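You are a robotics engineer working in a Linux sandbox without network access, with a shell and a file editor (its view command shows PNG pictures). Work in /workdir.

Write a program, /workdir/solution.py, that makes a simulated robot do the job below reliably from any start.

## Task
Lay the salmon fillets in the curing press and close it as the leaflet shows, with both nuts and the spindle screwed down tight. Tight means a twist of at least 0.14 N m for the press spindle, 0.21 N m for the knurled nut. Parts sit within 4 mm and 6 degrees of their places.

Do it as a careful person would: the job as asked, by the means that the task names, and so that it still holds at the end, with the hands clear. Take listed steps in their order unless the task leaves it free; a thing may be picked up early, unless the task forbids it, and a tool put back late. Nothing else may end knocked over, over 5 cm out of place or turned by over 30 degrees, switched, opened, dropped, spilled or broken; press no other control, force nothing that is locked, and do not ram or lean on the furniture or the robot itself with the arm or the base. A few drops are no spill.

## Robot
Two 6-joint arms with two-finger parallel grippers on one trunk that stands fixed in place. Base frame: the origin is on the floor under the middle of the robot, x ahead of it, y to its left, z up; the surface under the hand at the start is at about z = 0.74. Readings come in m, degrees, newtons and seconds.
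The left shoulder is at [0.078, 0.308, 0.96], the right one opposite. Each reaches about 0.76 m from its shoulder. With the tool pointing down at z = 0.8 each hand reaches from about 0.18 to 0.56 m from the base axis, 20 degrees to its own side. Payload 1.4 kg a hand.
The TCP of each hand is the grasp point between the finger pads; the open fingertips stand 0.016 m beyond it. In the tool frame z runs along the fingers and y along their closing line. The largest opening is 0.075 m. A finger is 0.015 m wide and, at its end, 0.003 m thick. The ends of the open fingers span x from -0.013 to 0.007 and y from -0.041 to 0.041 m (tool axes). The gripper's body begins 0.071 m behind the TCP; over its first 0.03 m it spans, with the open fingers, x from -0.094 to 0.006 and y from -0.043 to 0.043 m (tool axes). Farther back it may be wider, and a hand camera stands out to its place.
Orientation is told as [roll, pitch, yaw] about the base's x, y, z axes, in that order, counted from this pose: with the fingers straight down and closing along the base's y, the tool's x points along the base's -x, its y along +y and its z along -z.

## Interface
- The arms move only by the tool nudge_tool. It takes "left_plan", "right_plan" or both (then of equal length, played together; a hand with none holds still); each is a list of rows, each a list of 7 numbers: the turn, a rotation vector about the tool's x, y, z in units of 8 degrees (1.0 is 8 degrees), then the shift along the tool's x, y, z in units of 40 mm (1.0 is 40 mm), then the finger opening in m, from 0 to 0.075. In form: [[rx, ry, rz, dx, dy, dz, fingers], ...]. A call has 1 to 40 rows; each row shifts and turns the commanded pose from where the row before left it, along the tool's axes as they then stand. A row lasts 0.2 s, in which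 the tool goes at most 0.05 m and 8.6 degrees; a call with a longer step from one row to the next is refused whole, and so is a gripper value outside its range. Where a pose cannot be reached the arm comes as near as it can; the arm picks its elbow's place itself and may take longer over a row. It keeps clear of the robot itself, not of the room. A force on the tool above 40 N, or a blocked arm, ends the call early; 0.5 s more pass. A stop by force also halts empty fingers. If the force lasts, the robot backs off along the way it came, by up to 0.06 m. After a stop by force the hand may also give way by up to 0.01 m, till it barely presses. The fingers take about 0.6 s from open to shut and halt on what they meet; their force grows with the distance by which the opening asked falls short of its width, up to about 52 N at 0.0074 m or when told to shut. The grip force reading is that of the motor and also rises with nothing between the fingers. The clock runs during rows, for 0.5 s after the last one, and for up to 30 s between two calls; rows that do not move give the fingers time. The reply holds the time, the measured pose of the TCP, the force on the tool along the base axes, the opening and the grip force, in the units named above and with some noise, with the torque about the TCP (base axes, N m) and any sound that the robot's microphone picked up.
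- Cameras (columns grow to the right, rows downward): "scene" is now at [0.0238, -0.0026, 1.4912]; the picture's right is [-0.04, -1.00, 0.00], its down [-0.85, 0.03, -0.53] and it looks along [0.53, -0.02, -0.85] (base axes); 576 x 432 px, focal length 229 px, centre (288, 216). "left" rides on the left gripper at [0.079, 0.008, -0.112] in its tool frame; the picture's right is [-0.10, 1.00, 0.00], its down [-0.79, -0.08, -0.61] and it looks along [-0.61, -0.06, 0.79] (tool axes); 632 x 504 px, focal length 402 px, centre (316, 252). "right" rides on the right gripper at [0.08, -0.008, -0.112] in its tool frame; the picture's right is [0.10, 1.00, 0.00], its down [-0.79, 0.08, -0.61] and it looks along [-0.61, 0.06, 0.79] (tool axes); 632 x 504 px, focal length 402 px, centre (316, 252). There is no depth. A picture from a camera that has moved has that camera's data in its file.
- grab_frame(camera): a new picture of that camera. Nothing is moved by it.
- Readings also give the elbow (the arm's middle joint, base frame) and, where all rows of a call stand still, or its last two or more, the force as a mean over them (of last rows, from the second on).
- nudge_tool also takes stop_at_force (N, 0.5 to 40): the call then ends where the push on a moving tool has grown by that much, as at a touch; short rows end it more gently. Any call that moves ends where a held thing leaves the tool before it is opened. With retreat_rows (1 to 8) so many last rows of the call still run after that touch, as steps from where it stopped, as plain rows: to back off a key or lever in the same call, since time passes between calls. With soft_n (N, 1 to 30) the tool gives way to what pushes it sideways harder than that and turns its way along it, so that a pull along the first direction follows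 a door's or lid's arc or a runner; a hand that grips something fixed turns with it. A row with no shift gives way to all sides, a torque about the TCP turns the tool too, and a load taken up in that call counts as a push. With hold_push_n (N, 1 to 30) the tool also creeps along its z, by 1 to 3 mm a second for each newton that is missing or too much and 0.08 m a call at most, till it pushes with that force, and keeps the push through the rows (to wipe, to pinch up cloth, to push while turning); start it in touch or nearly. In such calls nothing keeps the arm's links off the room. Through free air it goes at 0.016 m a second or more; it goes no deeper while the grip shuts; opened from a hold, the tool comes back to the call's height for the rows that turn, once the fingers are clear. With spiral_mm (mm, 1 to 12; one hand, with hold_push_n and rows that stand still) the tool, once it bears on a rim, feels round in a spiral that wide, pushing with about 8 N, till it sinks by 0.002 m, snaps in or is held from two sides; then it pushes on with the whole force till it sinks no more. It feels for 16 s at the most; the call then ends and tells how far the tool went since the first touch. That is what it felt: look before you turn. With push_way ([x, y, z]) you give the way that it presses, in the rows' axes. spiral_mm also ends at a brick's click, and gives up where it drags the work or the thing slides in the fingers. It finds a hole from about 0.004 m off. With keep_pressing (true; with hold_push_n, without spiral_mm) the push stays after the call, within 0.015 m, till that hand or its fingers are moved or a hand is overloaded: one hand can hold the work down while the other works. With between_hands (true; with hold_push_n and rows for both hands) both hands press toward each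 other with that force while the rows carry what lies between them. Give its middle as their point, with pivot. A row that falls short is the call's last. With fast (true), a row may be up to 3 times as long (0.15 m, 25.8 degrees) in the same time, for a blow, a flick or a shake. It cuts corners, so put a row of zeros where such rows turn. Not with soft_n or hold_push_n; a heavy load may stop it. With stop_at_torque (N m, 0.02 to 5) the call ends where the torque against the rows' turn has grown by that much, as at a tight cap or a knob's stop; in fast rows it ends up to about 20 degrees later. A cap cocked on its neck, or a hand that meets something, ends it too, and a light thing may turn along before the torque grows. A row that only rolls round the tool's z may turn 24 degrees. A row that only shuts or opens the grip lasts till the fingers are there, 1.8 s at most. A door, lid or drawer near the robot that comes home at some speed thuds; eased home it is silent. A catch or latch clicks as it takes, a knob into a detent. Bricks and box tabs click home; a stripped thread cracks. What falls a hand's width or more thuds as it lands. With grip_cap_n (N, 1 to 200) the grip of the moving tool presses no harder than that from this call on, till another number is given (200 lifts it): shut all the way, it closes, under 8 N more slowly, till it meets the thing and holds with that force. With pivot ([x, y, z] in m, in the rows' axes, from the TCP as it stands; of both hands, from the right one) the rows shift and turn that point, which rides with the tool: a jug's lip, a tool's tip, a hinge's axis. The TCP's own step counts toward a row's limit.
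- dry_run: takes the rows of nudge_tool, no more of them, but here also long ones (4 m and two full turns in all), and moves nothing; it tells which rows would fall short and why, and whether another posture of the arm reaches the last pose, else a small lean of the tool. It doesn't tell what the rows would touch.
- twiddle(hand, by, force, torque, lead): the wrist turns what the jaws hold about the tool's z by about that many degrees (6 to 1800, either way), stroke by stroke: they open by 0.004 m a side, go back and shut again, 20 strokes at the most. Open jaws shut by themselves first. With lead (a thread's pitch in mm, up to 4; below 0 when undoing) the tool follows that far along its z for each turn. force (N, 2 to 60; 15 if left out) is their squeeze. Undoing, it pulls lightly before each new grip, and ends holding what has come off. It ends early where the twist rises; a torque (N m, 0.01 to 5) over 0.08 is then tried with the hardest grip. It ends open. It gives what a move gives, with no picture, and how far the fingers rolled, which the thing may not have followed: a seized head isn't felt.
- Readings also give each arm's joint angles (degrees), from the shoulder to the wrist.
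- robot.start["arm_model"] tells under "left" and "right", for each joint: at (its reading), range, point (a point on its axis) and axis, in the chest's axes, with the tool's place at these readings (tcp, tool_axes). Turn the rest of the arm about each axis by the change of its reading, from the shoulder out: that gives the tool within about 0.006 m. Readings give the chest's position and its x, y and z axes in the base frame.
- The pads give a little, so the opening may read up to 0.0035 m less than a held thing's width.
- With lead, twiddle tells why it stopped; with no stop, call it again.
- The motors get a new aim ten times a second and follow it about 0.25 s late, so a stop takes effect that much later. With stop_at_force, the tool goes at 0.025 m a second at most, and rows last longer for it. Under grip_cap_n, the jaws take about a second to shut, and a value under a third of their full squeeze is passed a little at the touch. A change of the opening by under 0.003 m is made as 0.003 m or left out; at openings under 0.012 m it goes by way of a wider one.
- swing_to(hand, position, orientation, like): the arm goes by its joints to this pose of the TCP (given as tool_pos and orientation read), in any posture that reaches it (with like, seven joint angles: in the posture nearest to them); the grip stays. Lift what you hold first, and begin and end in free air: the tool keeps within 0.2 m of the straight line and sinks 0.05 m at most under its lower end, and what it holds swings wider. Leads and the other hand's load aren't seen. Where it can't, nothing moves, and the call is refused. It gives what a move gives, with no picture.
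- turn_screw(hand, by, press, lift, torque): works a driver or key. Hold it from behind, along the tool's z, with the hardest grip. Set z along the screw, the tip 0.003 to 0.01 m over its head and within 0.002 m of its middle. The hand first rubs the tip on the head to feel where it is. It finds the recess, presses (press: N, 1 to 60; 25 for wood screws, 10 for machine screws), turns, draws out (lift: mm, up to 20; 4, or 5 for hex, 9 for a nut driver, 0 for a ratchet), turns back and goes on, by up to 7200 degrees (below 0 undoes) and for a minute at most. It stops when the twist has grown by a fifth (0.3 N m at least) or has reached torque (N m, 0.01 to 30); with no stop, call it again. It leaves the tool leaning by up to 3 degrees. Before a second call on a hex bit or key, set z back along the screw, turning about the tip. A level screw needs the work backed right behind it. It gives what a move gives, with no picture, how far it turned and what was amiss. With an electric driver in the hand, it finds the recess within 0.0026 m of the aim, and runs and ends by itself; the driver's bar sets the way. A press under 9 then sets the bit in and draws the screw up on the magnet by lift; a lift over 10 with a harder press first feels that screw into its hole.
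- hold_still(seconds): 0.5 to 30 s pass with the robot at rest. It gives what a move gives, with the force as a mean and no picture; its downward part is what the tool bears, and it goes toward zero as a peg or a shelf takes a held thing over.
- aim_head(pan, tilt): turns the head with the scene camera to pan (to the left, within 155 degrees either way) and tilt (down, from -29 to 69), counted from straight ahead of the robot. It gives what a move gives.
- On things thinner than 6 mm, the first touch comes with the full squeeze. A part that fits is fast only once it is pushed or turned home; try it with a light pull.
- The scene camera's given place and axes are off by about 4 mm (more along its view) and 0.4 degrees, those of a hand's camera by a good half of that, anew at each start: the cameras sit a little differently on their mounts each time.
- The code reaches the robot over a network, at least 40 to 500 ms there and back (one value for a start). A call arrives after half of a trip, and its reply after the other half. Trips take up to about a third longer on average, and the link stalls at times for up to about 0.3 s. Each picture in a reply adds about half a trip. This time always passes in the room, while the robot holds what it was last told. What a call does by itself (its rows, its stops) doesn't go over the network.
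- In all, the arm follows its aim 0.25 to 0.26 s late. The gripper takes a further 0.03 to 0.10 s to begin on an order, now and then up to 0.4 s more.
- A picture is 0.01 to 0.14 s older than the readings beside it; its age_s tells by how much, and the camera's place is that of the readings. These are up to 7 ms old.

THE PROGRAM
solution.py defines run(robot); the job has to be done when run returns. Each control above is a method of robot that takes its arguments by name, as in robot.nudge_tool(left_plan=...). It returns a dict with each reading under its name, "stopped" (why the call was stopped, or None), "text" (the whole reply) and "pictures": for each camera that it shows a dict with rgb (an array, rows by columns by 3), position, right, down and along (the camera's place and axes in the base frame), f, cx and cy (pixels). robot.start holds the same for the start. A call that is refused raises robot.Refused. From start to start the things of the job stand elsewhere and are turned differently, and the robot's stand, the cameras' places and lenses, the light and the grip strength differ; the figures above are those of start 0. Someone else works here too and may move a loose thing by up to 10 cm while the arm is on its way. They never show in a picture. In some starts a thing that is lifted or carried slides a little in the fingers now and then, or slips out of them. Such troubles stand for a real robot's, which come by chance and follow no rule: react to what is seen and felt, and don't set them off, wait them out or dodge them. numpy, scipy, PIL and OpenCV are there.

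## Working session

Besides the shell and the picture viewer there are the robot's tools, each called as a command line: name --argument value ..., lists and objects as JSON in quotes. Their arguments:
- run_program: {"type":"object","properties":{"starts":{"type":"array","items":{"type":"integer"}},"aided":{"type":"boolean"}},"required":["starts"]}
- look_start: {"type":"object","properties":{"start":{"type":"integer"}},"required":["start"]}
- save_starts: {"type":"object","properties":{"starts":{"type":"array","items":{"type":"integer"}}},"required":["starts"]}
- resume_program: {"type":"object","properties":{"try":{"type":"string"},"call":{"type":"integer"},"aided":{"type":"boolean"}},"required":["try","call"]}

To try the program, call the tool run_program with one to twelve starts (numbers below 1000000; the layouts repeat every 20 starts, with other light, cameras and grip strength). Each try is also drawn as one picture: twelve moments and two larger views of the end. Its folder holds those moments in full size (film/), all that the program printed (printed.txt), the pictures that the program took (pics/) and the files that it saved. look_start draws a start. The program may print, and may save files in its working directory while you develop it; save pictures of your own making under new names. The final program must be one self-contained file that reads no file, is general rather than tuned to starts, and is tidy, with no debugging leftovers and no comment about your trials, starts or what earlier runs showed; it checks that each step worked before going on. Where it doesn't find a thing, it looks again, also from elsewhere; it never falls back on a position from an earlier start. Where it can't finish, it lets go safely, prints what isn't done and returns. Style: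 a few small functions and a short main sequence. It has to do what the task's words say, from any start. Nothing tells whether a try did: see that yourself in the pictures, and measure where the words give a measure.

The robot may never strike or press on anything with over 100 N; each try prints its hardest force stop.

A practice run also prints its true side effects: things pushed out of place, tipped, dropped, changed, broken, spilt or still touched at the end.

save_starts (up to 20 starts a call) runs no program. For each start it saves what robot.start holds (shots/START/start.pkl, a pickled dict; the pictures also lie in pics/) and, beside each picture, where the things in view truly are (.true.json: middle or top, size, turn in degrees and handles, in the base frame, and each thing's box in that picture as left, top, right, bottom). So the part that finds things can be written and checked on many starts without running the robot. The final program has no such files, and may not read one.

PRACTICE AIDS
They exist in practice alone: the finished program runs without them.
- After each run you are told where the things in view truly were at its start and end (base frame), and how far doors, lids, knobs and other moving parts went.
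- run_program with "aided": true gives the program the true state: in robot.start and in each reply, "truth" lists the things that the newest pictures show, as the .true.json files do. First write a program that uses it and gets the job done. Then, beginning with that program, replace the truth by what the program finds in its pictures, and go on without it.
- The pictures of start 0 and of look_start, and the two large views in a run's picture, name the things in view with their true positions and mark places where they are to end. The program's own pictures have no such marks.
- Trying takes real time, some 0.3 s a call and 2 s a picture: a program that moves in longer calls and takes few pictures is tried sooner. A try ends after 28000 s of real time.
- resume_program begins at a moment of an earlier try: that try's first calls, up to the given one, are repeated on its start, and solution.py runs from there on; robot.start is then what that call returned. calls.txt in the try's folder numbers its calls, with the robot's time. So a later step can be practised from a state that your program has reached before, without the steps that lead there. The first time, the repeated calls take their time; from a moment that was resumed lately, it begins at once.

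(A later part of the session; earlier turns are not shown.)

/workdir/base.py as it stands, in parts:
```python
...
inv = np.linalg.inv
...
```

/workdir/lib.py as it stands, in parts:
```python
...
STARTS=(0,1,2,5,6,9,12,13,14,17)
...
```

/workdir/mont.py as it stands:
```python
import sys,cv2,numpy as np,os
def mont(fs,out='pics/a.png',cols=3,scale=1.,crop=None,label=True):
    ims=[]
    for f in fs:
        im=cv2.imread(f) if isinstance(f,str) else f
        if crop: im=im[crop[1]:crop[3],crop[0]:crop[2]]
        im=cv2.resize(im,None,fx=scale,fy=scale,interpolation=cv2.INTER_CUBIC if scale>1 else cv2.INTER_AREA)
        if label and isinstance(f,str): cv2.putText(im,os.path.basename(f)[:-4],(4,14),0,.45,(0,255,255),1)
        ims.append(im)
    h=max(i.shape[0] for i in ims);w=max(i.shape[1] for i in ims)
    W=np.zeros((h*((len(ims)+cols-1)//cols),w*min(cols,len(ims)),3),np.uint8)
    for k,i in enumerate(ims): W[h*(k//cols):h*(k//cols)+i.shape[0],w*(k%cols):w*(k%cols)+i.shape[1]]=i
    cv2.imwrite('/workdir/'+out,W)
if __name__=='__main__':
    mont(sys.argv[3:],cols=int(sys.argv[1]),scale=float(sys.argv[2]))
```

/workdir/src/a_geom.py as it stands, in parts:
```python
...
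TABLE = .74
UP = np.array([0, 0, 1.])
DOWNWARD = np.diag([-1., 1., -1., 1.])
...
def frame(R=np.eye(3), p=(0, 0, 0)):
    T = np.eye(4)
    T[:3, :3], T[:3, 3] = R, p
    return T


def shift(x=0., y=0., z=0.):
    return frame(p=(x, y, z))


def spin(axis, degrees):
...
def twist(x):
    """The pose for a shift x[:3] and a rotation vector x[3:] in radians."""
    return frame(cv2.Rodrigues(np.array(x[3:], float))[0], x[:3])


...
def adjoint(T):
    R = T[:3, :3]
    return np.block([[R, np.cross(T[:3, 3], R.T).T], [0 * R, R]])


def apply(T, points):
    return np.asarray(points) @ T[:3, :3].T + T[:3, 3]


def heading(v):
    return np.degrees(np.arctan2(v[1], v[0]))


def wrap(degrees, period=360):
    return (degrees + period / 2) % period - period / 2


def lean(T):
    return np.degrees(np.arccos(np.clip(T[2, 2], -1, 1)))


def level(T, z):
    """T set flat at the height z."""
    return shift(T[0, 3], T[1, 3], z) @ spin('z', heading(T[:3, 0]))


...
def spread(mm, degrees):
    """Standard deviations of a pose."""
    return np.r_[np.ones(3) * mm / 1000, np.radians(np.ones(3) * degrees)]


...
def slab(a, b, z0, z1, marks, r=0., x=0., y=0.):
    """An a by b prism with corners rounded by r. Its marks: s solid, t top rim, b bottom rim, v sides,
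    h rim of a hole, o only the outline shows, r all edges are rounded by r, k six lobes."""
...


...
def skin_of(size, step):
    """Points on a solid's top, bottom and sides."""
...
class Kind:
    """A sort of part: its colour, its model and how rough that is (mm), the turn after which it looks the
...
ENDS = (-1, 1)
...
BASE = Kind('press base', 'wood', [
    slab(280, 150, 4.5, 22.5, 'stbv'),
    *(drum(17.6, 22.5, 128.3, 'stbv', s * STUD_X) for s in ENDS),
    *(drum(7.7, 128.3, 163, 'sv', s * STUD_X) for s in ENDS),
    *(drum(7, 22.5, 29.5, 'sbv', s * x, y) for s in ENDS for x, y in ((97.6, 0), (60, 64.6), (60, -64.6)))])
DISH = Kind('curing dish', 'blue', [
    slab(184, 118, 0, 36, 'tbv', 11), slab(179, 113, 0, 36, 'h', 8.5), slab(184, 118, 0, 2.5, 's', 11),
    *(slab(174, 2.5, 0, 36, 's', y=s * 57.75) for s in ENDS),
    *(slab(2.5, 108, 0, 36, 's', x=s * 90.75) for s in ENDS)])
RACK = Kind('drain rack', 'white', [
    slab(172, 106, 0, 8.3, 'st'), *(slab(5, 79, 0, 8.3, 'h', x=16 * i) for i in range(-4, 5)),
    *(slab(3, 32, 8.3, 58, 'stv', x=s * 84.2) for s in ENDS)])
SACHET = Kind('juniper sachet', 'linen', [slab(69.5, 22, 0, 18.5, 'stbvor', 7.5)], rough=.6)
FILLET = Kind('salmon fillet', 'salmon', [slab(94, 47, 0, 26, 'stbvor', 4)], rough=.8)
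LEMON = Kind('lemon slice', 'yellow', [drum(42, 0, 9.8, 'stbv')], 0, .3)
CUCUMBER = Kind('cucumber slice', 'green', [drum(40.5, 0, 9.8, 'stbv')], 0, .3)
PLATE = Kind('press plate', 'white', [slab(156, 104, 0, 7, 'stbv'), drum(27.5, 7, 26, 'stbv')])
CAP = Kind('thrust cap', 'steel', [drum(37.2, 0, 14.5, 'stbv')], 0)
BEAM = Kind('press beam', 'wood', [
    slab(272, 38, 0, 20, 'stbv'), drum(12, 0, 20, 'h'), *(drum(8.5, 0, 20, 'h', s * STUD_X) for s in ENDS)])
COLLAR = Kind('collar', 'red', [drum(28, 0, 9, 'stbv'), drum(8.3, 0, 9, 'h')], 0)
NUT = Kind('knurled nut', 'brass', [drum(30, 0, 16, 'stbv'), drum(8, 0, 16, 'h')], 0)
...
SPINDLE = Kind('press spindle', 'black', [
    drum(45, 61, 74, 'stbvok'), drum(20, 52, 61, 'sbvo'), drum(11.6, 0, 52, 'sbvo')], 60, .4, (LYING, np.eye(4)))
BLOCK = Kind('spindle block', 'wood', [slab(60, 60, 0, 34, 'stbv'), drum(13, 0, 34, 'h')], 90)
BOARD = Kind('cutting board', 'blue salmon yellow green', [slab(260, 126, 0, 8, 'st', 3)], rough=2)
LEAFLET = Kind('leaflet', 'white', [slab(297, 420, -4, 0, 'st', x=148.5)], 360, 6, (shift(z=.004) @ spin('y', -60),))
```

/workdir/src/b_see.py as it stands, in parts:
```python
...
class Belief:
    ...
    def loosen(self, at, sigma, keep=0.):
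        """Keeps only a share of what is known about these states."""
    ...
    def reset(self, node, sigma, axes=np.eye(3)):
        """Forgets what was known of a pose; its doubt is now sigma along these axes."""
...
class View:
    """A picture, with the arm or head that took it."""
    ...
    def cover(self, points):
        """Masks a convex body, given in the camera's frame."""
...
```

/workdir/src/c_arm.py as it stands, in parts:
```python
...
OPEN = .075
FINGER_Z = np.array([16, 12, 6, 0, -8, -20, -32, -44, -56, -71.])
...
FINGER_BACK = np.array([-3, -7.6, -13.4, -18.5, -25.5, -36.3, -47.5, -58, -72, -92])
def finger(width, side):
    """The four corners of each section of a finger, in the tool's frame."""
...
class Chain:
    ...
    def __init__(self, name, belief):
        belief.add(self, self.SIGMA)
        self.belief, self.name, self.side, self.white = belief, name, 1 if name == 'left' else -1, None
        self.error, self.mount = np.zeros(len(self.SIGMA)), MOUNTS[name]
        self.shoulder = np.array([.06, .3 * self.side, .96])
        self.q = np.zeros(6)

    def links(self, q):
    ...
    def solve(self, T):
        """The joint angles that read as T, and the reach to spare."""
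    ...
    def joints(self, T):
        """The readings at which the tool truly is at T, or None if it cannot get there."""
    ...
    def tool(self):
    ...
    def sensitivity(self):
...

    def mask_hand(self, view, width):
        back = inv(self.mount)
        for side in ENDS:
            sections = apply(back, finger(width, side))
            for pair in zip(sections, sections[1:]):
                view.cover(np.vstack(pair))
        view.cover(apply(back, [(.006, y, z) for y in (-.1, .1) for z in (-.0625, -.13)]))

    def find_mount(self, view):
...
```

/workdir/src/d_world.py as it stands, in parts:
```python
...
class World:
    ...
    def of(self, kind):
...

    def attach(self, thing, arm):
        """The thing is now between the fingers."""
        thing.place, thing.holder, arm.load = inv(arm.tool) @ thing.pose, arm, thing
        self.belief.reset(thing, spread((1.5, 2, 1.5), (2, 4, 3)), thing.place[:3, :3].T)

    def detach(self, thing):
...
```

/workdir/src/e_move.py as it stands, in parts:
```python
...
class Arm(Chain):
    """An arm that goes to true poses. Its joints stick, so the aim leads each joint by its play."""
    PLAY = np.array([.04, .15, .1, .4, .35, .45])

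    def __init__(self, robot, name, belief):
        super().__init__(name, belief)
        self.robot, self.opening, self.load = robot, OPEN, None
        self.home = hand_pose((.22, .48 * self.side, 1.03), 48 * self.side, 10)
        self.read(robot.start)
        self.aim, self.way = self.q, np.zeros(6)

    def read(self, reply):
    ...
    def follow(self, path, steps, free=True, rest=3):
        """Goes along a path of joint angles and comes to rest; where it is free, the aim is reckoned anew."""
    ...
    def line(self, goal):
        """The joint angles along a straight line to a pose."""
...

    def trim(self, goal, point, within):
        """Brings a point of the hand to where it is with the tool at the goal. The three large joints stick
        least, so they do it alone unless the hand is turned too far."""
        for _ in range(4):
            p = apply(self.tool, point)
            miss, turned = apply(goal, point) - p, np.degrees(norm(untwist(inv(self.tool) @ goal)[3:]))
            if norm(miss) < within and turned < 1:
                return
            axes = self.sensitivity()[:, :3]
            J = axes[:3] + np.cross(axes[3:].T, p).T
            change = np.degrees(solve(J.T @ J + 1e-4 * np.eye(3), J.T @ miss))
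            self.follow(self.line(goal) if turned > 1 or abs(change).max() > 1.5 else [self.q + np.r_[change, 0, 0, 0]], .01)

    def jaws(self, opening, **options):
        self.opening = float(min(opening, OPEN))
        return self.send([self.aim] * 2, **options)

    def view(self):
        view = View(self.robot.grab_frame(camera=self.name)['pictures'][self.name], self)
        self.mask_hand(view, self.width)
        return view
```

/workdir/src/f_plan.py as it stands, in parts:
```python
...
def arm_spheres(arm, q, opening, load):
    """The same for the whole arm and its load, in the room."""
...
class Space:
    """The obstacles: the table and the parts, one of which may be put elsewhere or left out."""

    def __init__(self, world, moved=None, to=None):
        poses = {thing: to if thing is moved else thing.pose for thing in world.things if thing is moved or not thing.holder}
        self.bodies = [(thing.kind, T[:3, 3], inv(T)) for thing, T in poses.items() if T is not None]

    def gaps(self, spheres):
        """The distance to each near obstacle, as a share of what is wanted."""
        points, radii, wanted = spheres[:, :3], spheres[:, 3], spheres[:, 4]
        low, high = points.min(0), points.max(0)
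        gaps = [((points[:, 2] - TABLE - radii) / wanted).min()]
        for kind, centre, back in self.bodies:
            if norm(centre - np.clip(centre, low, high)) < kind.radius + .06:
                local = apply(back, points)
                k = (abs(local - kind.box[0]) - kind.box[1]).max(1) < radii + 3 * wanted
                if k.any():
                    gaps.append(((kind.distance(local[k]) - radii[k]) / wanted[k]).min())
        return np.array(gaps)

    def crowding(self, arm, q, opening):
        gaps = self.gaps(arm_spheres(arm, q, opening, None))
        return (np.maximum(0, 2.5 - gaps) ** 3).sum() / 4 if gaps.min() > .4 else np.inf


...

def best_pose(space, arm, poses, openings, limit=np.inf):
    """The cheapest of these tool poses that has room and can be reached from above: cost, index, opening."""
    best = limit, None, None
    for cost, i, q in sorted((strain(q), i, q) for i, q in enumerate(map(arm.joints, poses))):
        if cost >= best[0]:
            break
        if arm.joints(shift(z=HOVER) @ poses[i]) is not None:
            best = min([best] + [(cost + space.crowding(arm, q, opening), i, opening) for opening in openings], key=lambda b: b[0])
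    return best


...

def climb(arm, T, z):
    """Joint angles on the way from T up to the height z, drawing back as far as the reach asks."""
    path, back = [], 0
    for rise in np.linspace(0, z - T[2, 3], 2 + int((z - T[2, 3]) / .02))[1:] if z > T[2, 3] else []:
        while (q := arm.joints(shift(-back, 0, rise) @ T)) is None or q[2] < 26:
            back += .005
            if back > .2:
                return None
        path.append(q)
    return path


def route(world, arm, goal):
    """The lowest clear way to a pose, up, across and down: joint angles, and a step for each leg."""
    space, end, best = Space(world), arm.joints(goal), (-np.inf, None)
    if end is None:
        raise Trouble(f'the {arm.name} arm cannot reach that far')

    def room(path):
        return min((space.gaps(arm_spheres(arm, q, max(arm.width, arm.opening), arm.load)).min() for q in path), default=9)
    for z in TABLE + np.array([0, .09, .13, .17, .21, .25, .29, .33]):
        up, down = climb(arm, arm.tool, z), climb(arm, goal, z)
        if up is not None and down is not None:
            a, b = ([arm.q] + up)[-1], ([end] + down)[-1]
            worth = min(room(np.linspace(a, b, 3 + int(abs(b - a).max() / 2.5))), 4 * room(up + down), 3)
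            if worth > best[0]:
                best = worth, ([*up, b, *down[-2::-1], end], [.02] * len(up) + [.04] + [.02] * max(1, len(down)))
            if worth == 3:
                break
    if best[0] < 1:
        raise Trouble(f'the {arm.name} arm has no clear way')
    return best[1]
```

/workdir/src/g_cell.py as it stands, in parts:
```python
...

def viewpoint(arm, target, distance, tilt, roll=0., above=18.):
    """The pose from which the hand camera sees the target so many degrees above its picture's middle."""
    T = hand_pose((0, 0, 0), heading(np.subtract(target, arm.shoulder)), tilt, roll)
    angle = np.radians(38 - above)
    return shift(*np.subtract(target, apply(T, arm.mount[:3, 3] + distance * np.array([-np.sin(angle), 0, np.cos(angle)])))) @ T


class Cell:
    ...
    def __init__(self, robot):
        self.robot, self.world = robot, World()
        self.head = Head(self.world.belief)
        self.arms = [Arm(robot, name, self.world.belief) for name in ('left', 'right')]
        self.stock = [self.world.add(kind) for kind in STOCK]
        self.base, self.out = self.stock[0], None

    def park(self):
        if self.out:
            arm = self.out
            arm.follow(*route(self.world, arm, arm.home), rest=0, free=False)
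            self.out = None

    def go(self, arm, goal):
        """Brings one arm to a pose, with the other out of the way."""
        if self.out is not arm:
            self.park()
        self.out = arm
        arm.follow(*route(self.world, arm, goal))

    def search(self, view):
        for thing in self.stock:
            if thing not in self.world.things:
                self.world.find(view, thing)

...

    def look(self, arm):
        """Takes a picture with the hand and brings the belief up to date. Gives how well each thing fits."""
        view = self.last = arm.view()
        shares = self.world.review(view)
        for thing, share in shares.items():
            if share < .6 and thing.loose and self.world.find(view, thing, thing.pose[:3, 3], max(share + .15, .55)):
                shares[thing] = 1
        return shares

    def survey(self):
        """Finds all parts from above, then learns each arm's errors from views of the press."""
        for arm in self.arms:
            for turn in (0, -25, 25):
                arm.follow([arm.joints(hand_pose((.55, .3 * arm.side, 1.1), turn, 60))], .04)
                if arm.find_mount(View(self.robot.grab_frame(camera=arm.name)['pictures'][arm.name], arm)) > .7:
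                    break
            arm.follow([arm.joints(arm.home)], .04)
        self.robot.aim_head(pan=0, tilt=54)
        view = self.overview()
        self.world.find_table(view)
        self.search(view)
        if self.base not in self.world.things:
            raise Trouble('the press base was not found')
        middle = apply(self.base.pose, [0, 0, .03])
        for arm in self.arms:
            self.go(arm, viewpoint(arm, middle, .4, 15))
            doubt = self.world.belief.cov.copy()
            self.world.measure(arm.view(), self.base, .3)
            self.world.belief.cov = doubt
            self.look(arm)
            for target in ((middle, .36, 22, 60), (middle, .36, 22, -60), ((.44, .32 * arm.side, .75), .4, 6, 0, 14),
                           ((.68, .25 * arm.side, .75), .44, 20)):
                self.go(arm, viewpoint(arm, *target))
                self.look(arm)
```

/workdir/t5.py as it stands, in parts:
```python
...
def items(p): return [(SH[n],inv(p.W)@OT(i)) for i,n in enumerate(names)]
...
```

View /workdir/pics/a.png

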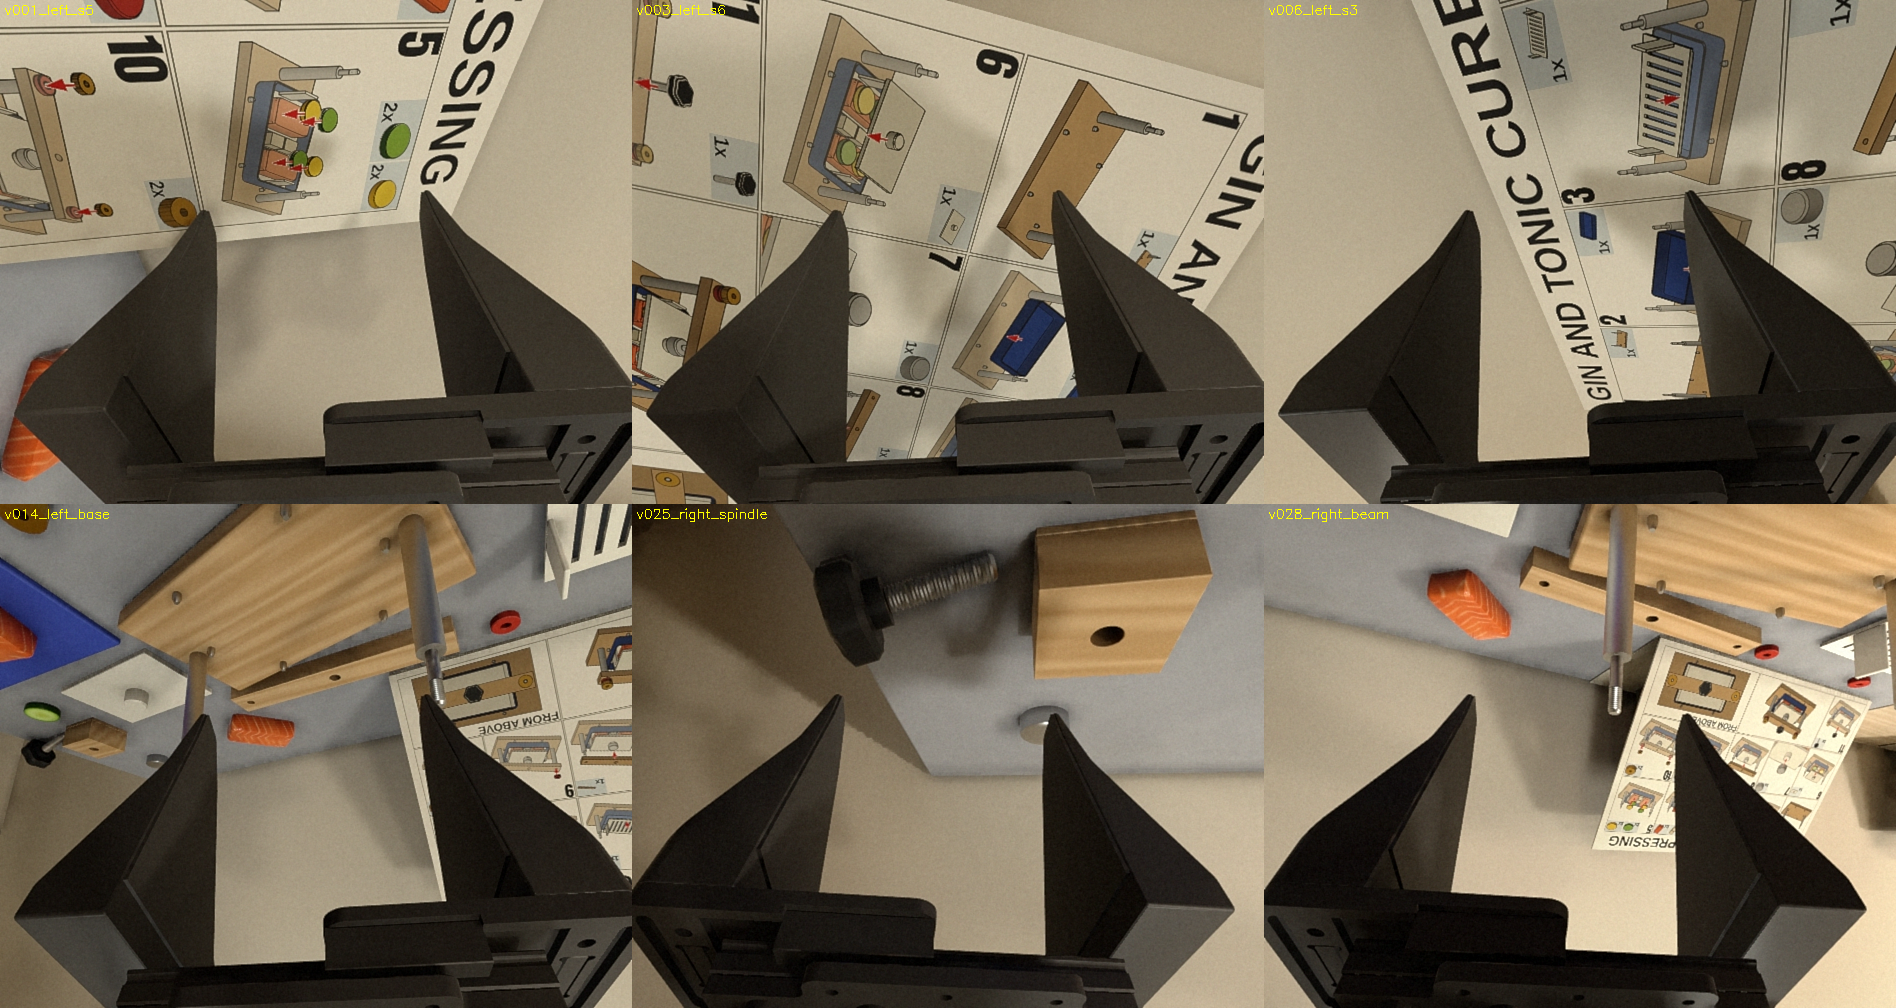

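```bash
cd /workdir && cp -r src src_v1 && python3 - <<'E'
import re
def sub(f,a,b,n=1):
    s=open(f).read(); assert s.count(a)>=1,(f,a); open(f,'w').write(s.replace(a,b) if n==0 else s.replace(a,b,n))
# geometry: the hand as an obstacle
sub('src/a_geom.py',"LEAFLET = Kind(","HAND = Kind('hand', 'black', [slab(104, 100, -240, -62, 's', x=-44), slab(60, 100, -62, 16, 's', x=-22),\n                              slab(95, 36, -130, -95, 's', x=47)])\nLEAFLET = Kind(")
# masks
sub('src/c_arm.py','''    def mask_hand(self, view, width):
        back = inv(self.mount)
        for side in ENDS:
            sections = apply(back, finger(width, side))
            for pair in zip(sections, sections[1:]):
                view.cover(np.vstack(pair))
        view.cover(apply(back, [(.006, y, z) for y in (-.1, .1) for z in (-.0625, -.13)]))
''','''    def mask_hand(self, view):
        bodies = [np.vstack(pair) for side in ENDS for f in [finger(self.width, side)] for pair in zip(f, f[1:])]
        if view.owner is self:
            bodies.append([(.006, y, z) for y in (-.1, .1) for z in (-.0625, -.08)] + [(.006, 0, -.13)])
        else:
            bodies += [skin_of(size, 1) for size in HAND.solids[::2]]
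        for body in bodies:
            points = apply(inv(view.owner.camera) @ self.tool, body)
            if points[:, 2].min() > .015:
                view.cover(points)
''')
sub('src/c_arm.py',"self.q = np.zeros(6)\n","self.q, self.width = np.zeros(6), OPEN\n")
sub('src/d_world.py','''    def attach(self, thing, arm):
        """The thing is now between the fingers."""
        thing.place, thing.holder, arm.load = inv(arm.tool) @ thing.pose, arm, thing
        self.belief.reset(thing, spread((1.5, 2, 1.5), (2, 4, 3)), thing.place[:3, :3].T)
''','''    def attach(self, thing, arm, site):
        """The thing is now between the fingers, which draw the site to their middle and square it up."""
        held = inv(arm.tool) @ thing.pose @ site
        turn = np.cross(held[:3, 1], [0, 1, 0])
        held = shift(held[0, 3], 0, held[2, 3]) @ twist([0, 0, 0, *turn]) @ frame(held[:3, :3])
        thing.place, thing.holder, arm.load = held @ inv(site), arm, thing
        self.unsettle(thing, 1.5 + 15 * norm(turn), (4, 6, 3), 0)

    def unsettle(self, thing, mm, degrees, keep=1):
        """A held thing may have slid and turned about the pads."""
        A = adjoint(inv(thing.place) @ shift(z=.008))
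        self.belief.loosen(thing.at, np.zeros(6), keep)
        self.belief.cov[np.ix_(thing.at, thing.at)] += A @ np.diag(spread(mm, degrees) ** 2) @ A.T
''')
sub('src/e_move.py',"PLAY = np.array([.04, .15, .1, .4, .35, .45])","PLAY = np.array([.07, .28, .1, .6, .5, .5])")
sub('src/e_move.py',"self.robot, self.opening, self.load = robot, OPEN, None\n        self.home = ","self.robot, self.opening, self.load, self.other = robot, OPEN, None, None\n        self.post = self.home = ")
s=open('src/e_move.py').read()
a=s.index("    def trim("); b=s.index("    def jaws(")
s=s[:a]+'''    def miss(self, goal, points):
        """How far points of the hand are from where they are with the tool at the goal; height counts half."""
        return (apply(goal, points) - apply(self.tool, points)) * [1, 1, .5]

    def trim(self, goal, points, within):
        """Works the miss off by small steps. The large joints stick least, so they do it alone where they can."""
        for _ in range(6):
            miss = self.miss(goal, points)
            if norm(miss, axis=1).max() < within:
                return
            axes = self.sensitivity()[:, :6].T
            J = np.vstack([((axes[:, :3] + np.cross(axes[:, 3:], p)) * [1, 1, .5]).T for p in apply(self.tool, points)])
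            for K in (J * [1, 1, 1, 0, 0, 0], J):
                change = solve(K.T @ K + 3e-5 * np.eye(6), K.T @ miss.ravel())
                if abs(K @ change - miss.ravel()).max() < .6 * within:
                    break
            self.follow(self.line(goal) if abs(change).max() > .03 else [self.q + np.degrees(change)], .01)

'''+s[b:]
s=s.replace("        self.mask_hand(view, self.width)\n","        self.mask_hand(view)\n        self.other.mask_hand(view)\n")
open('src/e_move.py','w').write(s)

s=open('src/f_plan.py').read()
s=s.replace('''    """The obstacles: the table and the parts, one of which may be put elsewhere or left out."""

    def __init__(self, world, moved=None, to=None):
        poses = {thing: to if thing is moved else thing.pose for thing in world.things if thing is moved or not thing.holder}
        self.bodies = [(thing.kind, T[:3, 3], inv(T)) for thing, T in poses.items() if T is not None]
''','''    """An arm's obstacles: the table, the other hand at its post, and the parts, one of which may be left out."""

    def __init__(self, world, arm, without=None):
        bodies = [(thing.kind, thing.pose) for thing in world.things if thing is not without and not thing.holder]
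        self.arm, self.bodies = arm, [(kind, T[:3, 3], inv(T)) for kind, T in bodies + [(HAND, arm.other.post)]]
''').replace('''    def crowding(self, arm, q, opening):
        gaps = self.gaps(arm_spheres(arm, q, opening, None))''','''    def crowding(self, q, opening):
        gaps = self.gaps(arm_spheres(self.arm, q, opening, None))''')
a=s.index("def best_pose("); b=s.index("def climb(")
s=s[:a]+'''def best_pose(space, poses, openings, limit, spare):
    """The cheapest of these tool poses that has room and some reach to spare: cost, index, opening."""
    arm, best = space.arm, (limit, None, None)
    for cost, i, q in sorted((strain(q), i, q) for i, q in enumerate(map(arm.joints, poses))):
        if cost >= best[0]:
            break
        if arm.joints(shift(spare[0], 0, spare[1]) @ poses[i]) is not None:
            best = min([best] + [(cost + space.crowding(q, opening), i, opening) for opening in openings], key=lambda b: b[0])
    return best


def sites(width, low, high, spots=((0, 0),), turns=(0,), cost=0):
    """Where a part is gripped (mm): at spots, across a width, with the fingertips down to low and the pads
    touching up to high. At turn 0 the fingers close along the part's y."""
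    return [(cost + (x / 60) ** 2 * (len(spots) > 1), shift(x / 1000, y / 1000, (low + high) / 2000) @ spin('z', turn),
             width / 1000, (high - low) / 1000) for x, y in spots for turn in turns]


HOVER = .035
PAD = np.array([(x, 0, z) for z in range(-4, 17, 2) for x in np.linspace(np.interp(-z, -FINGER_Z, FINGER_BACK), 6.8, 5)]) / 1000
TILTS = (-30, -15, 0, 10, 20, 30, 38, 45, 50, 54, 58)
SITES = {
    DISH: sites(2.5, 12, 36, [(x, 57.75) for x in (-30, 0, 30)], (0, 180)) + sites(2.5, 12, 36, [(90.75, 0)], (90, 270), 1),
    RACK: sites(3, 32, 58, [(84.2, 0)], (90, 270)) + sites(32, 32, 58, [(84.2, 0)], (0, 180), 1),
    SACHET: sites(22, 3, 16, [(x, 0) for x in (-12, 0, 12)]),
    FILLET: sites(48, 4, 24, [(x, 0) for x in (-20, -10, 0, 10, 20)]) + sites(48, 12, 24, [(x, 0) for x in (-10, 0, 10)], cost=.5),
    LEMON: sites(42, 2, 10), CUCUMBER: sites(41, 2, 10), CAP: sites(37, 2, 14),
    PLATE: sites(27.5, 10, 26, turns=range(0, 180, 15)),
    BEAM: sites(38, 2, 20, [(x, 0) for x in (-75, -50, -25, 0, 25, 50, 75)]),
    COLLAR: sites(28, 1.5, 9), NUT: sites(30, 3, 16), SPINDLE: sites(44, 60, 75, turns=(0, 15, 30, 45))}
ROUGH_SITES = {BEAM: sites(38, 2, 20, [(x, 0) for x in (-120, -100, 100, 120)])}
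LYING_SITES = sites(44, 14, 34, [(5, 0)], (0, 180))
SLANTS = [(swing, skew) for swing in (0, -12, 12, -25, 25) for skew in (0, -10, 10, -20, 20)]


@functools.cache
def grip_at(width, depth, tilt, swing, skew):
    """The tool's pose in a site's frame, tilted about the closing line, which may be swung and askew to the level."""
    R = spin('x', skew) @ spin('z', swing) @ spin('y', -tilt) @ DOWNWARD
    pad = apply(R, PAD)
    middle = pad[pad[:, 2] < pad[:, 2].min() + depth].mean(0)
    return shift(-middle[0], -middle[1], abs(R[2, 1]) * (width / 2 + .004) - depth / 2 - pad[:, 2].min()) @ R


Grip = collections.namedtuple('Grip', 'cost site tool width')
Plan = collections.namedtuple('Plan', 'arm grip opening')


def grips(thing, rough):
    """Ways to hold the thing, cheapest first, with the site and the tool in the thing's frame. Rough ones are askew."""
    kind, pose = thing.kind, thing.pose
    base, places = np.eye(4), SITES[kind] + ROUGH_SITES.get(kind, []) * rough
    if lean(pose) > 45:
        base, places = inv(pose) @ shift(*apply(pose, [0, 0, .0625])[:2], TABLE) @ spin('z', heading(pose[:3, 2])), LYING_SITES
    return sorted((Grip(cost + (tilt / 45) ** 2 + (tilt < 0) + (swing / 10) ** 2 + (skew / 12) ** 2, base @ site,
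                        base @ site @ grip_at(width, depth, tilt, swing, skew), width + .0003 * (abs(swing) + abs(skew)))
                   for cost, site, width, depth in places for tilt in TILTS
                   for swing, skew in SLANTS[:None if rough and kind.period else 1]), key=lambda grip: grip.cost)


def turns_of(thing):
    """The turns that leave the thing as it is."""
    return [spin('z', turn) for turn in range(0, 360, 360 if lean(thing.pose) > 45 else thing.kind.period or 15)]


def choose(world, arms, thing, goal, limit=30):
    """The best way to take the thing and bring it to the goal; without a goal, just to get hold of it."""
    spaces, turns, best = [(Space(world, arm), Space(world, arm, thing)) for arm in arms], turns_of(thing), None
    for grip, (here, there) in itertools.product(grips(thing, goal is None), spaces):
        if grip.cost >= limit:
            break
        openings = [min(grip.width + gap, OPEN) for gap in (.007, .013, .022)]
        cost, k, opening = best_pose(here, [thing.pose @ turn @ grip.tool for turn in turns], openings, limit - grip.cost, (.002, .02))
        cost += grip.cost
        if k is not None and goal is not None:
            cost += best_goal(there, thing, turns[k] @ grip.tool, grip.width, goal, limit - cost, (.008, .06))[0]
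        if k is not None and cost < limit - 1e-9:
            limit, best = cost, Plan(here.arm, grip._replace(cost=cost, site=turns[k] @ grip.site, tool=turns[k] @ grip.tool), opening)
    return best


def best_goal(space, thing, tool, width, goal, limit=np.inf, spare=(.002, HOVER)):
    """The cheapest of the goal's like turns for this grip: cost and pose."""
    options = [goal @ spin('z', turn) for turn in range(0, 360, 360 if lean(goal) > 45 else thing.kind.period or 15)]
    cost, k, _ = best_pose(space, [T @ tool for T in options], [width + .006], limit, spare)
    return cost, None if k is None else options[k]


def free_spot(world, arm):
    """The best place on the table for the arm's load: clear, at a handy distance and pointing at the shoulder."""
    thing, space, found = arm.load, Space(world, arm), []
    kind, table = thing.kind, cv2.convexHull(np.float32(world.grid[:, :2]))
    for radius, azimuth, turn in itertools.product(np.arange(.3, .62, .04), range(-50, 51, 10), range(-180, 180, 20)):
        T = shift(*arm.shoulder[:2], TABLE) @ spin('z', azimuth) @ shift(radius) @ spin('z', turn) @ kind.rests[0]
        found.append((((radius - .38) / .08) ** 2 + (wrap(turn, 360 if kind is SPINDLE else kind.period or 1) / 35) ** 2, T))
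    best = np.inf, None
    for cost, T in sorted(found, key=lambda item: item[0]):
        if cost > best[0]:
            break
        cost += strain(q := arm.joints(T @ inv(thing.place)))
        skin = apply(T, kind.skin)
        if cost < best[0] and min(cv2.pointPolygonTest(table, p[:2], True) for p in skin[::3]) > .015:
            gap = space.gaps(np.c_[skin, np.tile([0, .012], (len(skin), 1))])[1:].min(initial=3)
            cost += max(0, 3 - gap) ** 2 + space.crowding(q, arm.width + .008) if gap > .7 else np.inf
            best = min(best, (cost, T), key=lambda item: item[0])
    return best[1]


'''+s[b:]
s=s.replace("space, end, best = Space(world), arm.joints(goal)","space, end, best = Space(world, arm), arm.joints(goal)")
open('src/f_plan.py','w').write(s)

s=open('src/g_cell.py').read()
s=s.replace('''def viewpoint(arm, target, distance, tilt, roll=0., above=18.):''','''def viewpoint(arm, target, distance, tilt, roll=0., above=18., aside=0.):''').replace("heading(np.subtract(target, arm.shoulder)), tilt, roll)","heading(np.subtract(target, arm.shoulder)) + aside, tilt, roll)")
s=s.replace('''        self.stock = [self''','''        self.arms[0].other, self.arms[1].other = self.arms[::-1]
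        self.stock = [self''')
a=s.index("    def park("); b=s.index("    def search(")
s=s[:a]+'''    def go(self, arm, goal):
        """Brings one arm to a pose, with the other at its post, from where it watches the press."""
        if norm(arm.other.tool[:3, 3] - arm.other.post[:3, 3]) > .03:
            arm.other.opening = OPEN
            arm.other.follow(*route(self.world, arm.other, arm.other.post))
        self.out = arm
        arm.follow(*route(self.world, arm, goal))

'''+s[b:]
s=s.replace('''        self.park()
        return View(''','''        for arm in sorted(self.arms, key=lambda arm: arm is not self.out):
            if norm(arm.tool[:3, 3] - arm.home[:3, 3]) > .05:
                arm.follow(*route(self.world, arm, arm.home))
        return View(''')
s=s.replace('''        for thing, share in shares.items():
            if share < .6 and thing.loose and self''','''        for thing, share in shares.items():
            if share < .6 and thing.loose and (thing is sought or share < .45) and self''').replace("def look(self, arm):","def look(self, arm, sought=None):")
s+='''        for arm in self.arms:
            arm.post = viewpoint(arm, middle + .06 * UP, .43, 40, aside=-35 * arm.side)
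'''
open('src/g_cell.py','w').write(s)
E
cat > t18.py <<'E'
from lib import *
R=pickle.load(open('surv.pkl','rb'))
def setup(s):
    w,V,C,T=R[s]; arms=[C['left'],C['right']]; arms[0].other,arms[1].other=arms[::-1]
    for a in arms: a.post=viewpoint(a,apply(w.of(BASE)[0].pose,[0,0,.09]),.43,40,aside=-35*a.side); a.width=OPEN
    return w,arms
def seats(w):
    B=w.of(BASE)[0].pose; B=level(B,B[2,3])
    at=lambda x,y,z,t=0: B@shift(x/1000,y/1000,z/1000)@spin('z',t)
    return [(DISH,at(0,0,22.5)),(RACK,at(0,0,25)),(SACHET,at(0,0,33.3,90)),(FILLET,at(46,0,33.3,90)),(FILLET,at(-46,0,33.3,90)),
      (CUCUMBER,at(46,-23,59.3)),(LEMON,at(-46,-23,59.3)),(LEMON,at(46,23,59.3)),(CUCUMBER,at(-46,23,59.3)),(PLATE,at(0,0,69)),(CAP,at(0,0,85)),(BEAM,at(0,0,128.3)),
      (COLLAR,at(-118,0,148.3)),(COLLAR,at(118,0,148.3)),(NUT,at(-118,0,162)),(NUT,at(118,0,162)),(SPINDLE,at(0,0,146))]
def desc(p,t):
    G=p.grip.tool; S=inv(p.grip.site)@G; tilt=np.degrees(np.arctan2(-S[2,0],-S[2,2])); c=apply(G,[0,0,.01])
    return f"{p.arm.name[0]}{p.grip.cost:.1f}/t{tilt:.0f}"+(f"x{c[0]*1000:.0f}" if t.kind.radius>.04 else '')+(f"w{p.grip.width*1000:.0f}" if t.kind is RACK else '')+(f"sk{np.degrees(np.arcsin(S[2,1])):.0f}" if abs(S[2,1])>.01 else '')+(f"sw{np.degrees(np.arcsin(S[0,1])):.0f}" if abs(S[0,1])>.01 else '')
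if __name__=='__main__':
  for s in [int(a) for a in sys.argv[1:]] or STARTS:
    w,arms=setup(s); done=[]; out=[]; t0=time.time()
    print([a.joints(a.post) for a in arms]) if s==0 else 0
    for k,goal in seats(w):
        t=[t for t in w.of(k) if t not in done]
        if not t: continue
        t=t[0]; done.append(t); p=choose(w,arms,t,goal); r=''
        if p is None:
            p=choose(w,arms,t,None); r='R'
        out.append(k.name.split()[-1][:4]+':'+(r+desc(p,t) if p else 'NONE')); t.place=goal
    print(s,round(time.time()-t0),*out,flush=True)
E
python3 t18.py
```

```text
[array([ -7.0952,  -0.0854, 100.7535,  64.893 ,  50.5404, -65.1798]), array([  8.9113,   6.8546,  93.192 ,  59.693 ,  54.4579, -56.7721])]
0 8 dish:l0.3/t-0x3 rack:l2.5/t30x84w32 sach:l1.9/t10x0 fill:r3.2/t38x19 fill:r3.5/t38x9 slic:r4.6/t38 slic:r3.9/t20 slic:r4.2/t30 slic:NONE plat:r1.4/t30x1 cap:r2.4/t30 beam:Rl14.2/t45x118sw-25 coll:l4.9/t30 coll:l4.9/t30 nut:r1.2/t20 nut:l1.2/t20 spin:NONE
1 10 dish:l0.2/t-0x-3 rack:l2.3/t30x84w32 sach:l1.6/t10x0 fill:r3.4/t38x-19 fill:r3.3/t38x19 slic:r4.1/t30 slic:l2.2/t20 slic:r4.1/t30 slic:r3.6/t10 plat:r1.1/t20x0 cap:r2.1/t20 beam:NONE coll:l4.3/t30 coll:l4.0/t20 nut:r1.2/t20 nut:l1.0/t10 spin:Rr2.4/t54x-4sk10
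2 7 dish:l0.5/t20x1 rack:l6.2/t54x-86w32 sach:r2.0/t10x-0 fill:r3.4/t20x-10 fill:r3.4/t45x-9 slic:r3.9/t20 slic:r3.2/t10 slic:r4.0/t20 slic:r3.8/t10 plat:r1.1/t10x-1 cap:r2.5/t30 beam:Rr6.1/t-30x-20sk10 coll:l5.8/t50 coll:l4.5/t30 nut:r1.2/t10 nut:l1.4/t30 spin:r0.5/t30x0
5 6 dish:l0.2/t-0x-3 rack:l2.4/t30x84w32 sach:l1.9/t-0x1 fill:l3.4/t38x-9 fill:l3.3/t38x-9 slic:r6.1/t45 slic:l3.3/t30 slic:r5.2/t38 slic:r2.5/t30 plat:r1.9/t38x1 cap:NONE beam:Rl5.4/t-15x-4sk-10 coll:l4.9/t30 coll:l4.5/t20 nut:r1.7/t30 nut:l1.1/t10 spin:r0.8/t-0x2
6 7 dish:l0.3/t-0x-3 rack:l4.3/t45x85w32 sach:l2.2/t20x-0 fill:l3.0/t38x19 fill:r3.3/t45x-9 slic:r4.8/t45 slic:r4.4/t45 slic:r2.7/t38 slic:r5.0/t45 plat:r1.6/t38x1 cap:r2.6/t38 beam:NONE coll:l5.3/t45 coll:l4.9/t30 nut:r1.5/t30 nut:l1.2/t20 spin:NONE
9 6 dish:l0.2/t-0x-3 rack:l2.4/t30x84w32 sach:l1.7/t10x0 fill:r3.6/t38x-9 fill:r3.4/t45x-9 slic:r4.2/t30 slic:r3.6/t20 slic:r4.2/t30 slic:r3.2/t10 plat:r1.1/t20x0 cap:r2.6/t30 beam:NONE coll:l4.5/t30 coll:l4.3/t20 nut:r1.2/t20 nut:l1.0/t10 spin:Rr1.9/t45x-2sk10
12 8 dish:l0.2/t-0x-3 rack:l2.9/t38x85w32 sach:l1.7/t10x12 fill:l3.3/t38x9 fill:r3.3/t45x-9 slic:NONE slic:r4.7/t30 slic:r4.1/t38 slic:r5.3/t45 plat:r1.7/t38x1 cap:r2.9/t38 beam:Rl14.4/t38x119sw-25 coll:l4.8/t38 coll:l4.5/t30 nut:r1.6/t30 nut:l1.1/t20 spin:r0.4/t20x1
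13 9 dish:l0.2/t-0x-3 rack:l2.4/t30x84w32 sach:r1.8/t20x0 fill:r3.0/t38x-19 fill:r3.3/t45x-9 slic:r3.9/t30 slic:r3.6/t20 slic:r3.1/t30 slic:r3.2/t10 plat:r1.3/t30x0 cap:r2.2/t30 beam:Rl7.0/t-30x70sk-10 coll:Rl2.6/t20 coll:l4.5/t10 nut:r1.1/t20 nut:l1.2/t10 spin:Rr4.6/t54x-7sk-20
14 6 dish:l0.2/t-0x3 rack:l2.4/t30x-84w32 sach:r1.6/t10x0 fill:r3.2/t20x-10 fill:r3.2/t38x-9 slic:r4.1/t20 slic:r3.3/t10 slic:r2.0/t20 slic:r3.2/t-0 plat:r0.9/t10x-0 cap:r1.8/t10 beam:NONE coll:l5.2/t38 coll:l5.1/t20 nut:r1.0/t10 nut:r1.7/t38 spin:Rr9.2/t54x-3sk-9sw25
17 7 dish:l0.3/t10x-2 rack:l4.5/t45x-85w32 sach:l1.6/t20x12 fill:r3.4/t38x-9 fill:r3.3/t38x-9 slic:r3.1/t30 slic:r2.3/t20 slic:r4.0/t20 slic:r4.1/t10 plat:r1.2/t20x0 cap:NONE beam:NONE coll:l5.1/t45 coll:l4.7/t38 nut:r1.3/t20 nut:l1.0/t20 spin:NONE
```

```bash
cd /workdir && cat > t20.py <<'E'
from lib import *
from tr import things
ims=[]
R=pickle.load(open('surv.pkl','rb'))
for s in STARTS:
    w,V,C,T=R[s]; S=700
    im=np.full((int(.72*S),int(1.3*S),3),255,np.uint8)
    px=lambda p:np.int32(np.c_[(.65-p[:,1])*S,(.95-p[:,0])*S])
    cv2.polylines(im,[cv2.convexHull(px(w.grid))],True,(0,0,0),1)
    for y in (.3,-.3):
        for r in (.535,.62,.705): cv2.circle(im,tuple(int(a) for a in px(np.array([[.06,y]]))[0]),int(r*S),(200,200,255),1)
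    for t in w.things:
        for sz in t.kind.solids:
            cv2.polylines(im,[cv2.convexHull(px(apply(t.pose,skin_of(sz,.005))))],True,(0,0,255) if t.kind is BEAM else (0,130,0) if t.kind in(BLOCK,LEAFLET,BOARD) else (0,0,0),1)
    cv2.putText(im,str(s),(5,20),0,.7,(0,0,0),2); ims.append(im)
mont(ims,cols=3,scale=.72)
E
python3 t20.py
```

```text
(no output)
```

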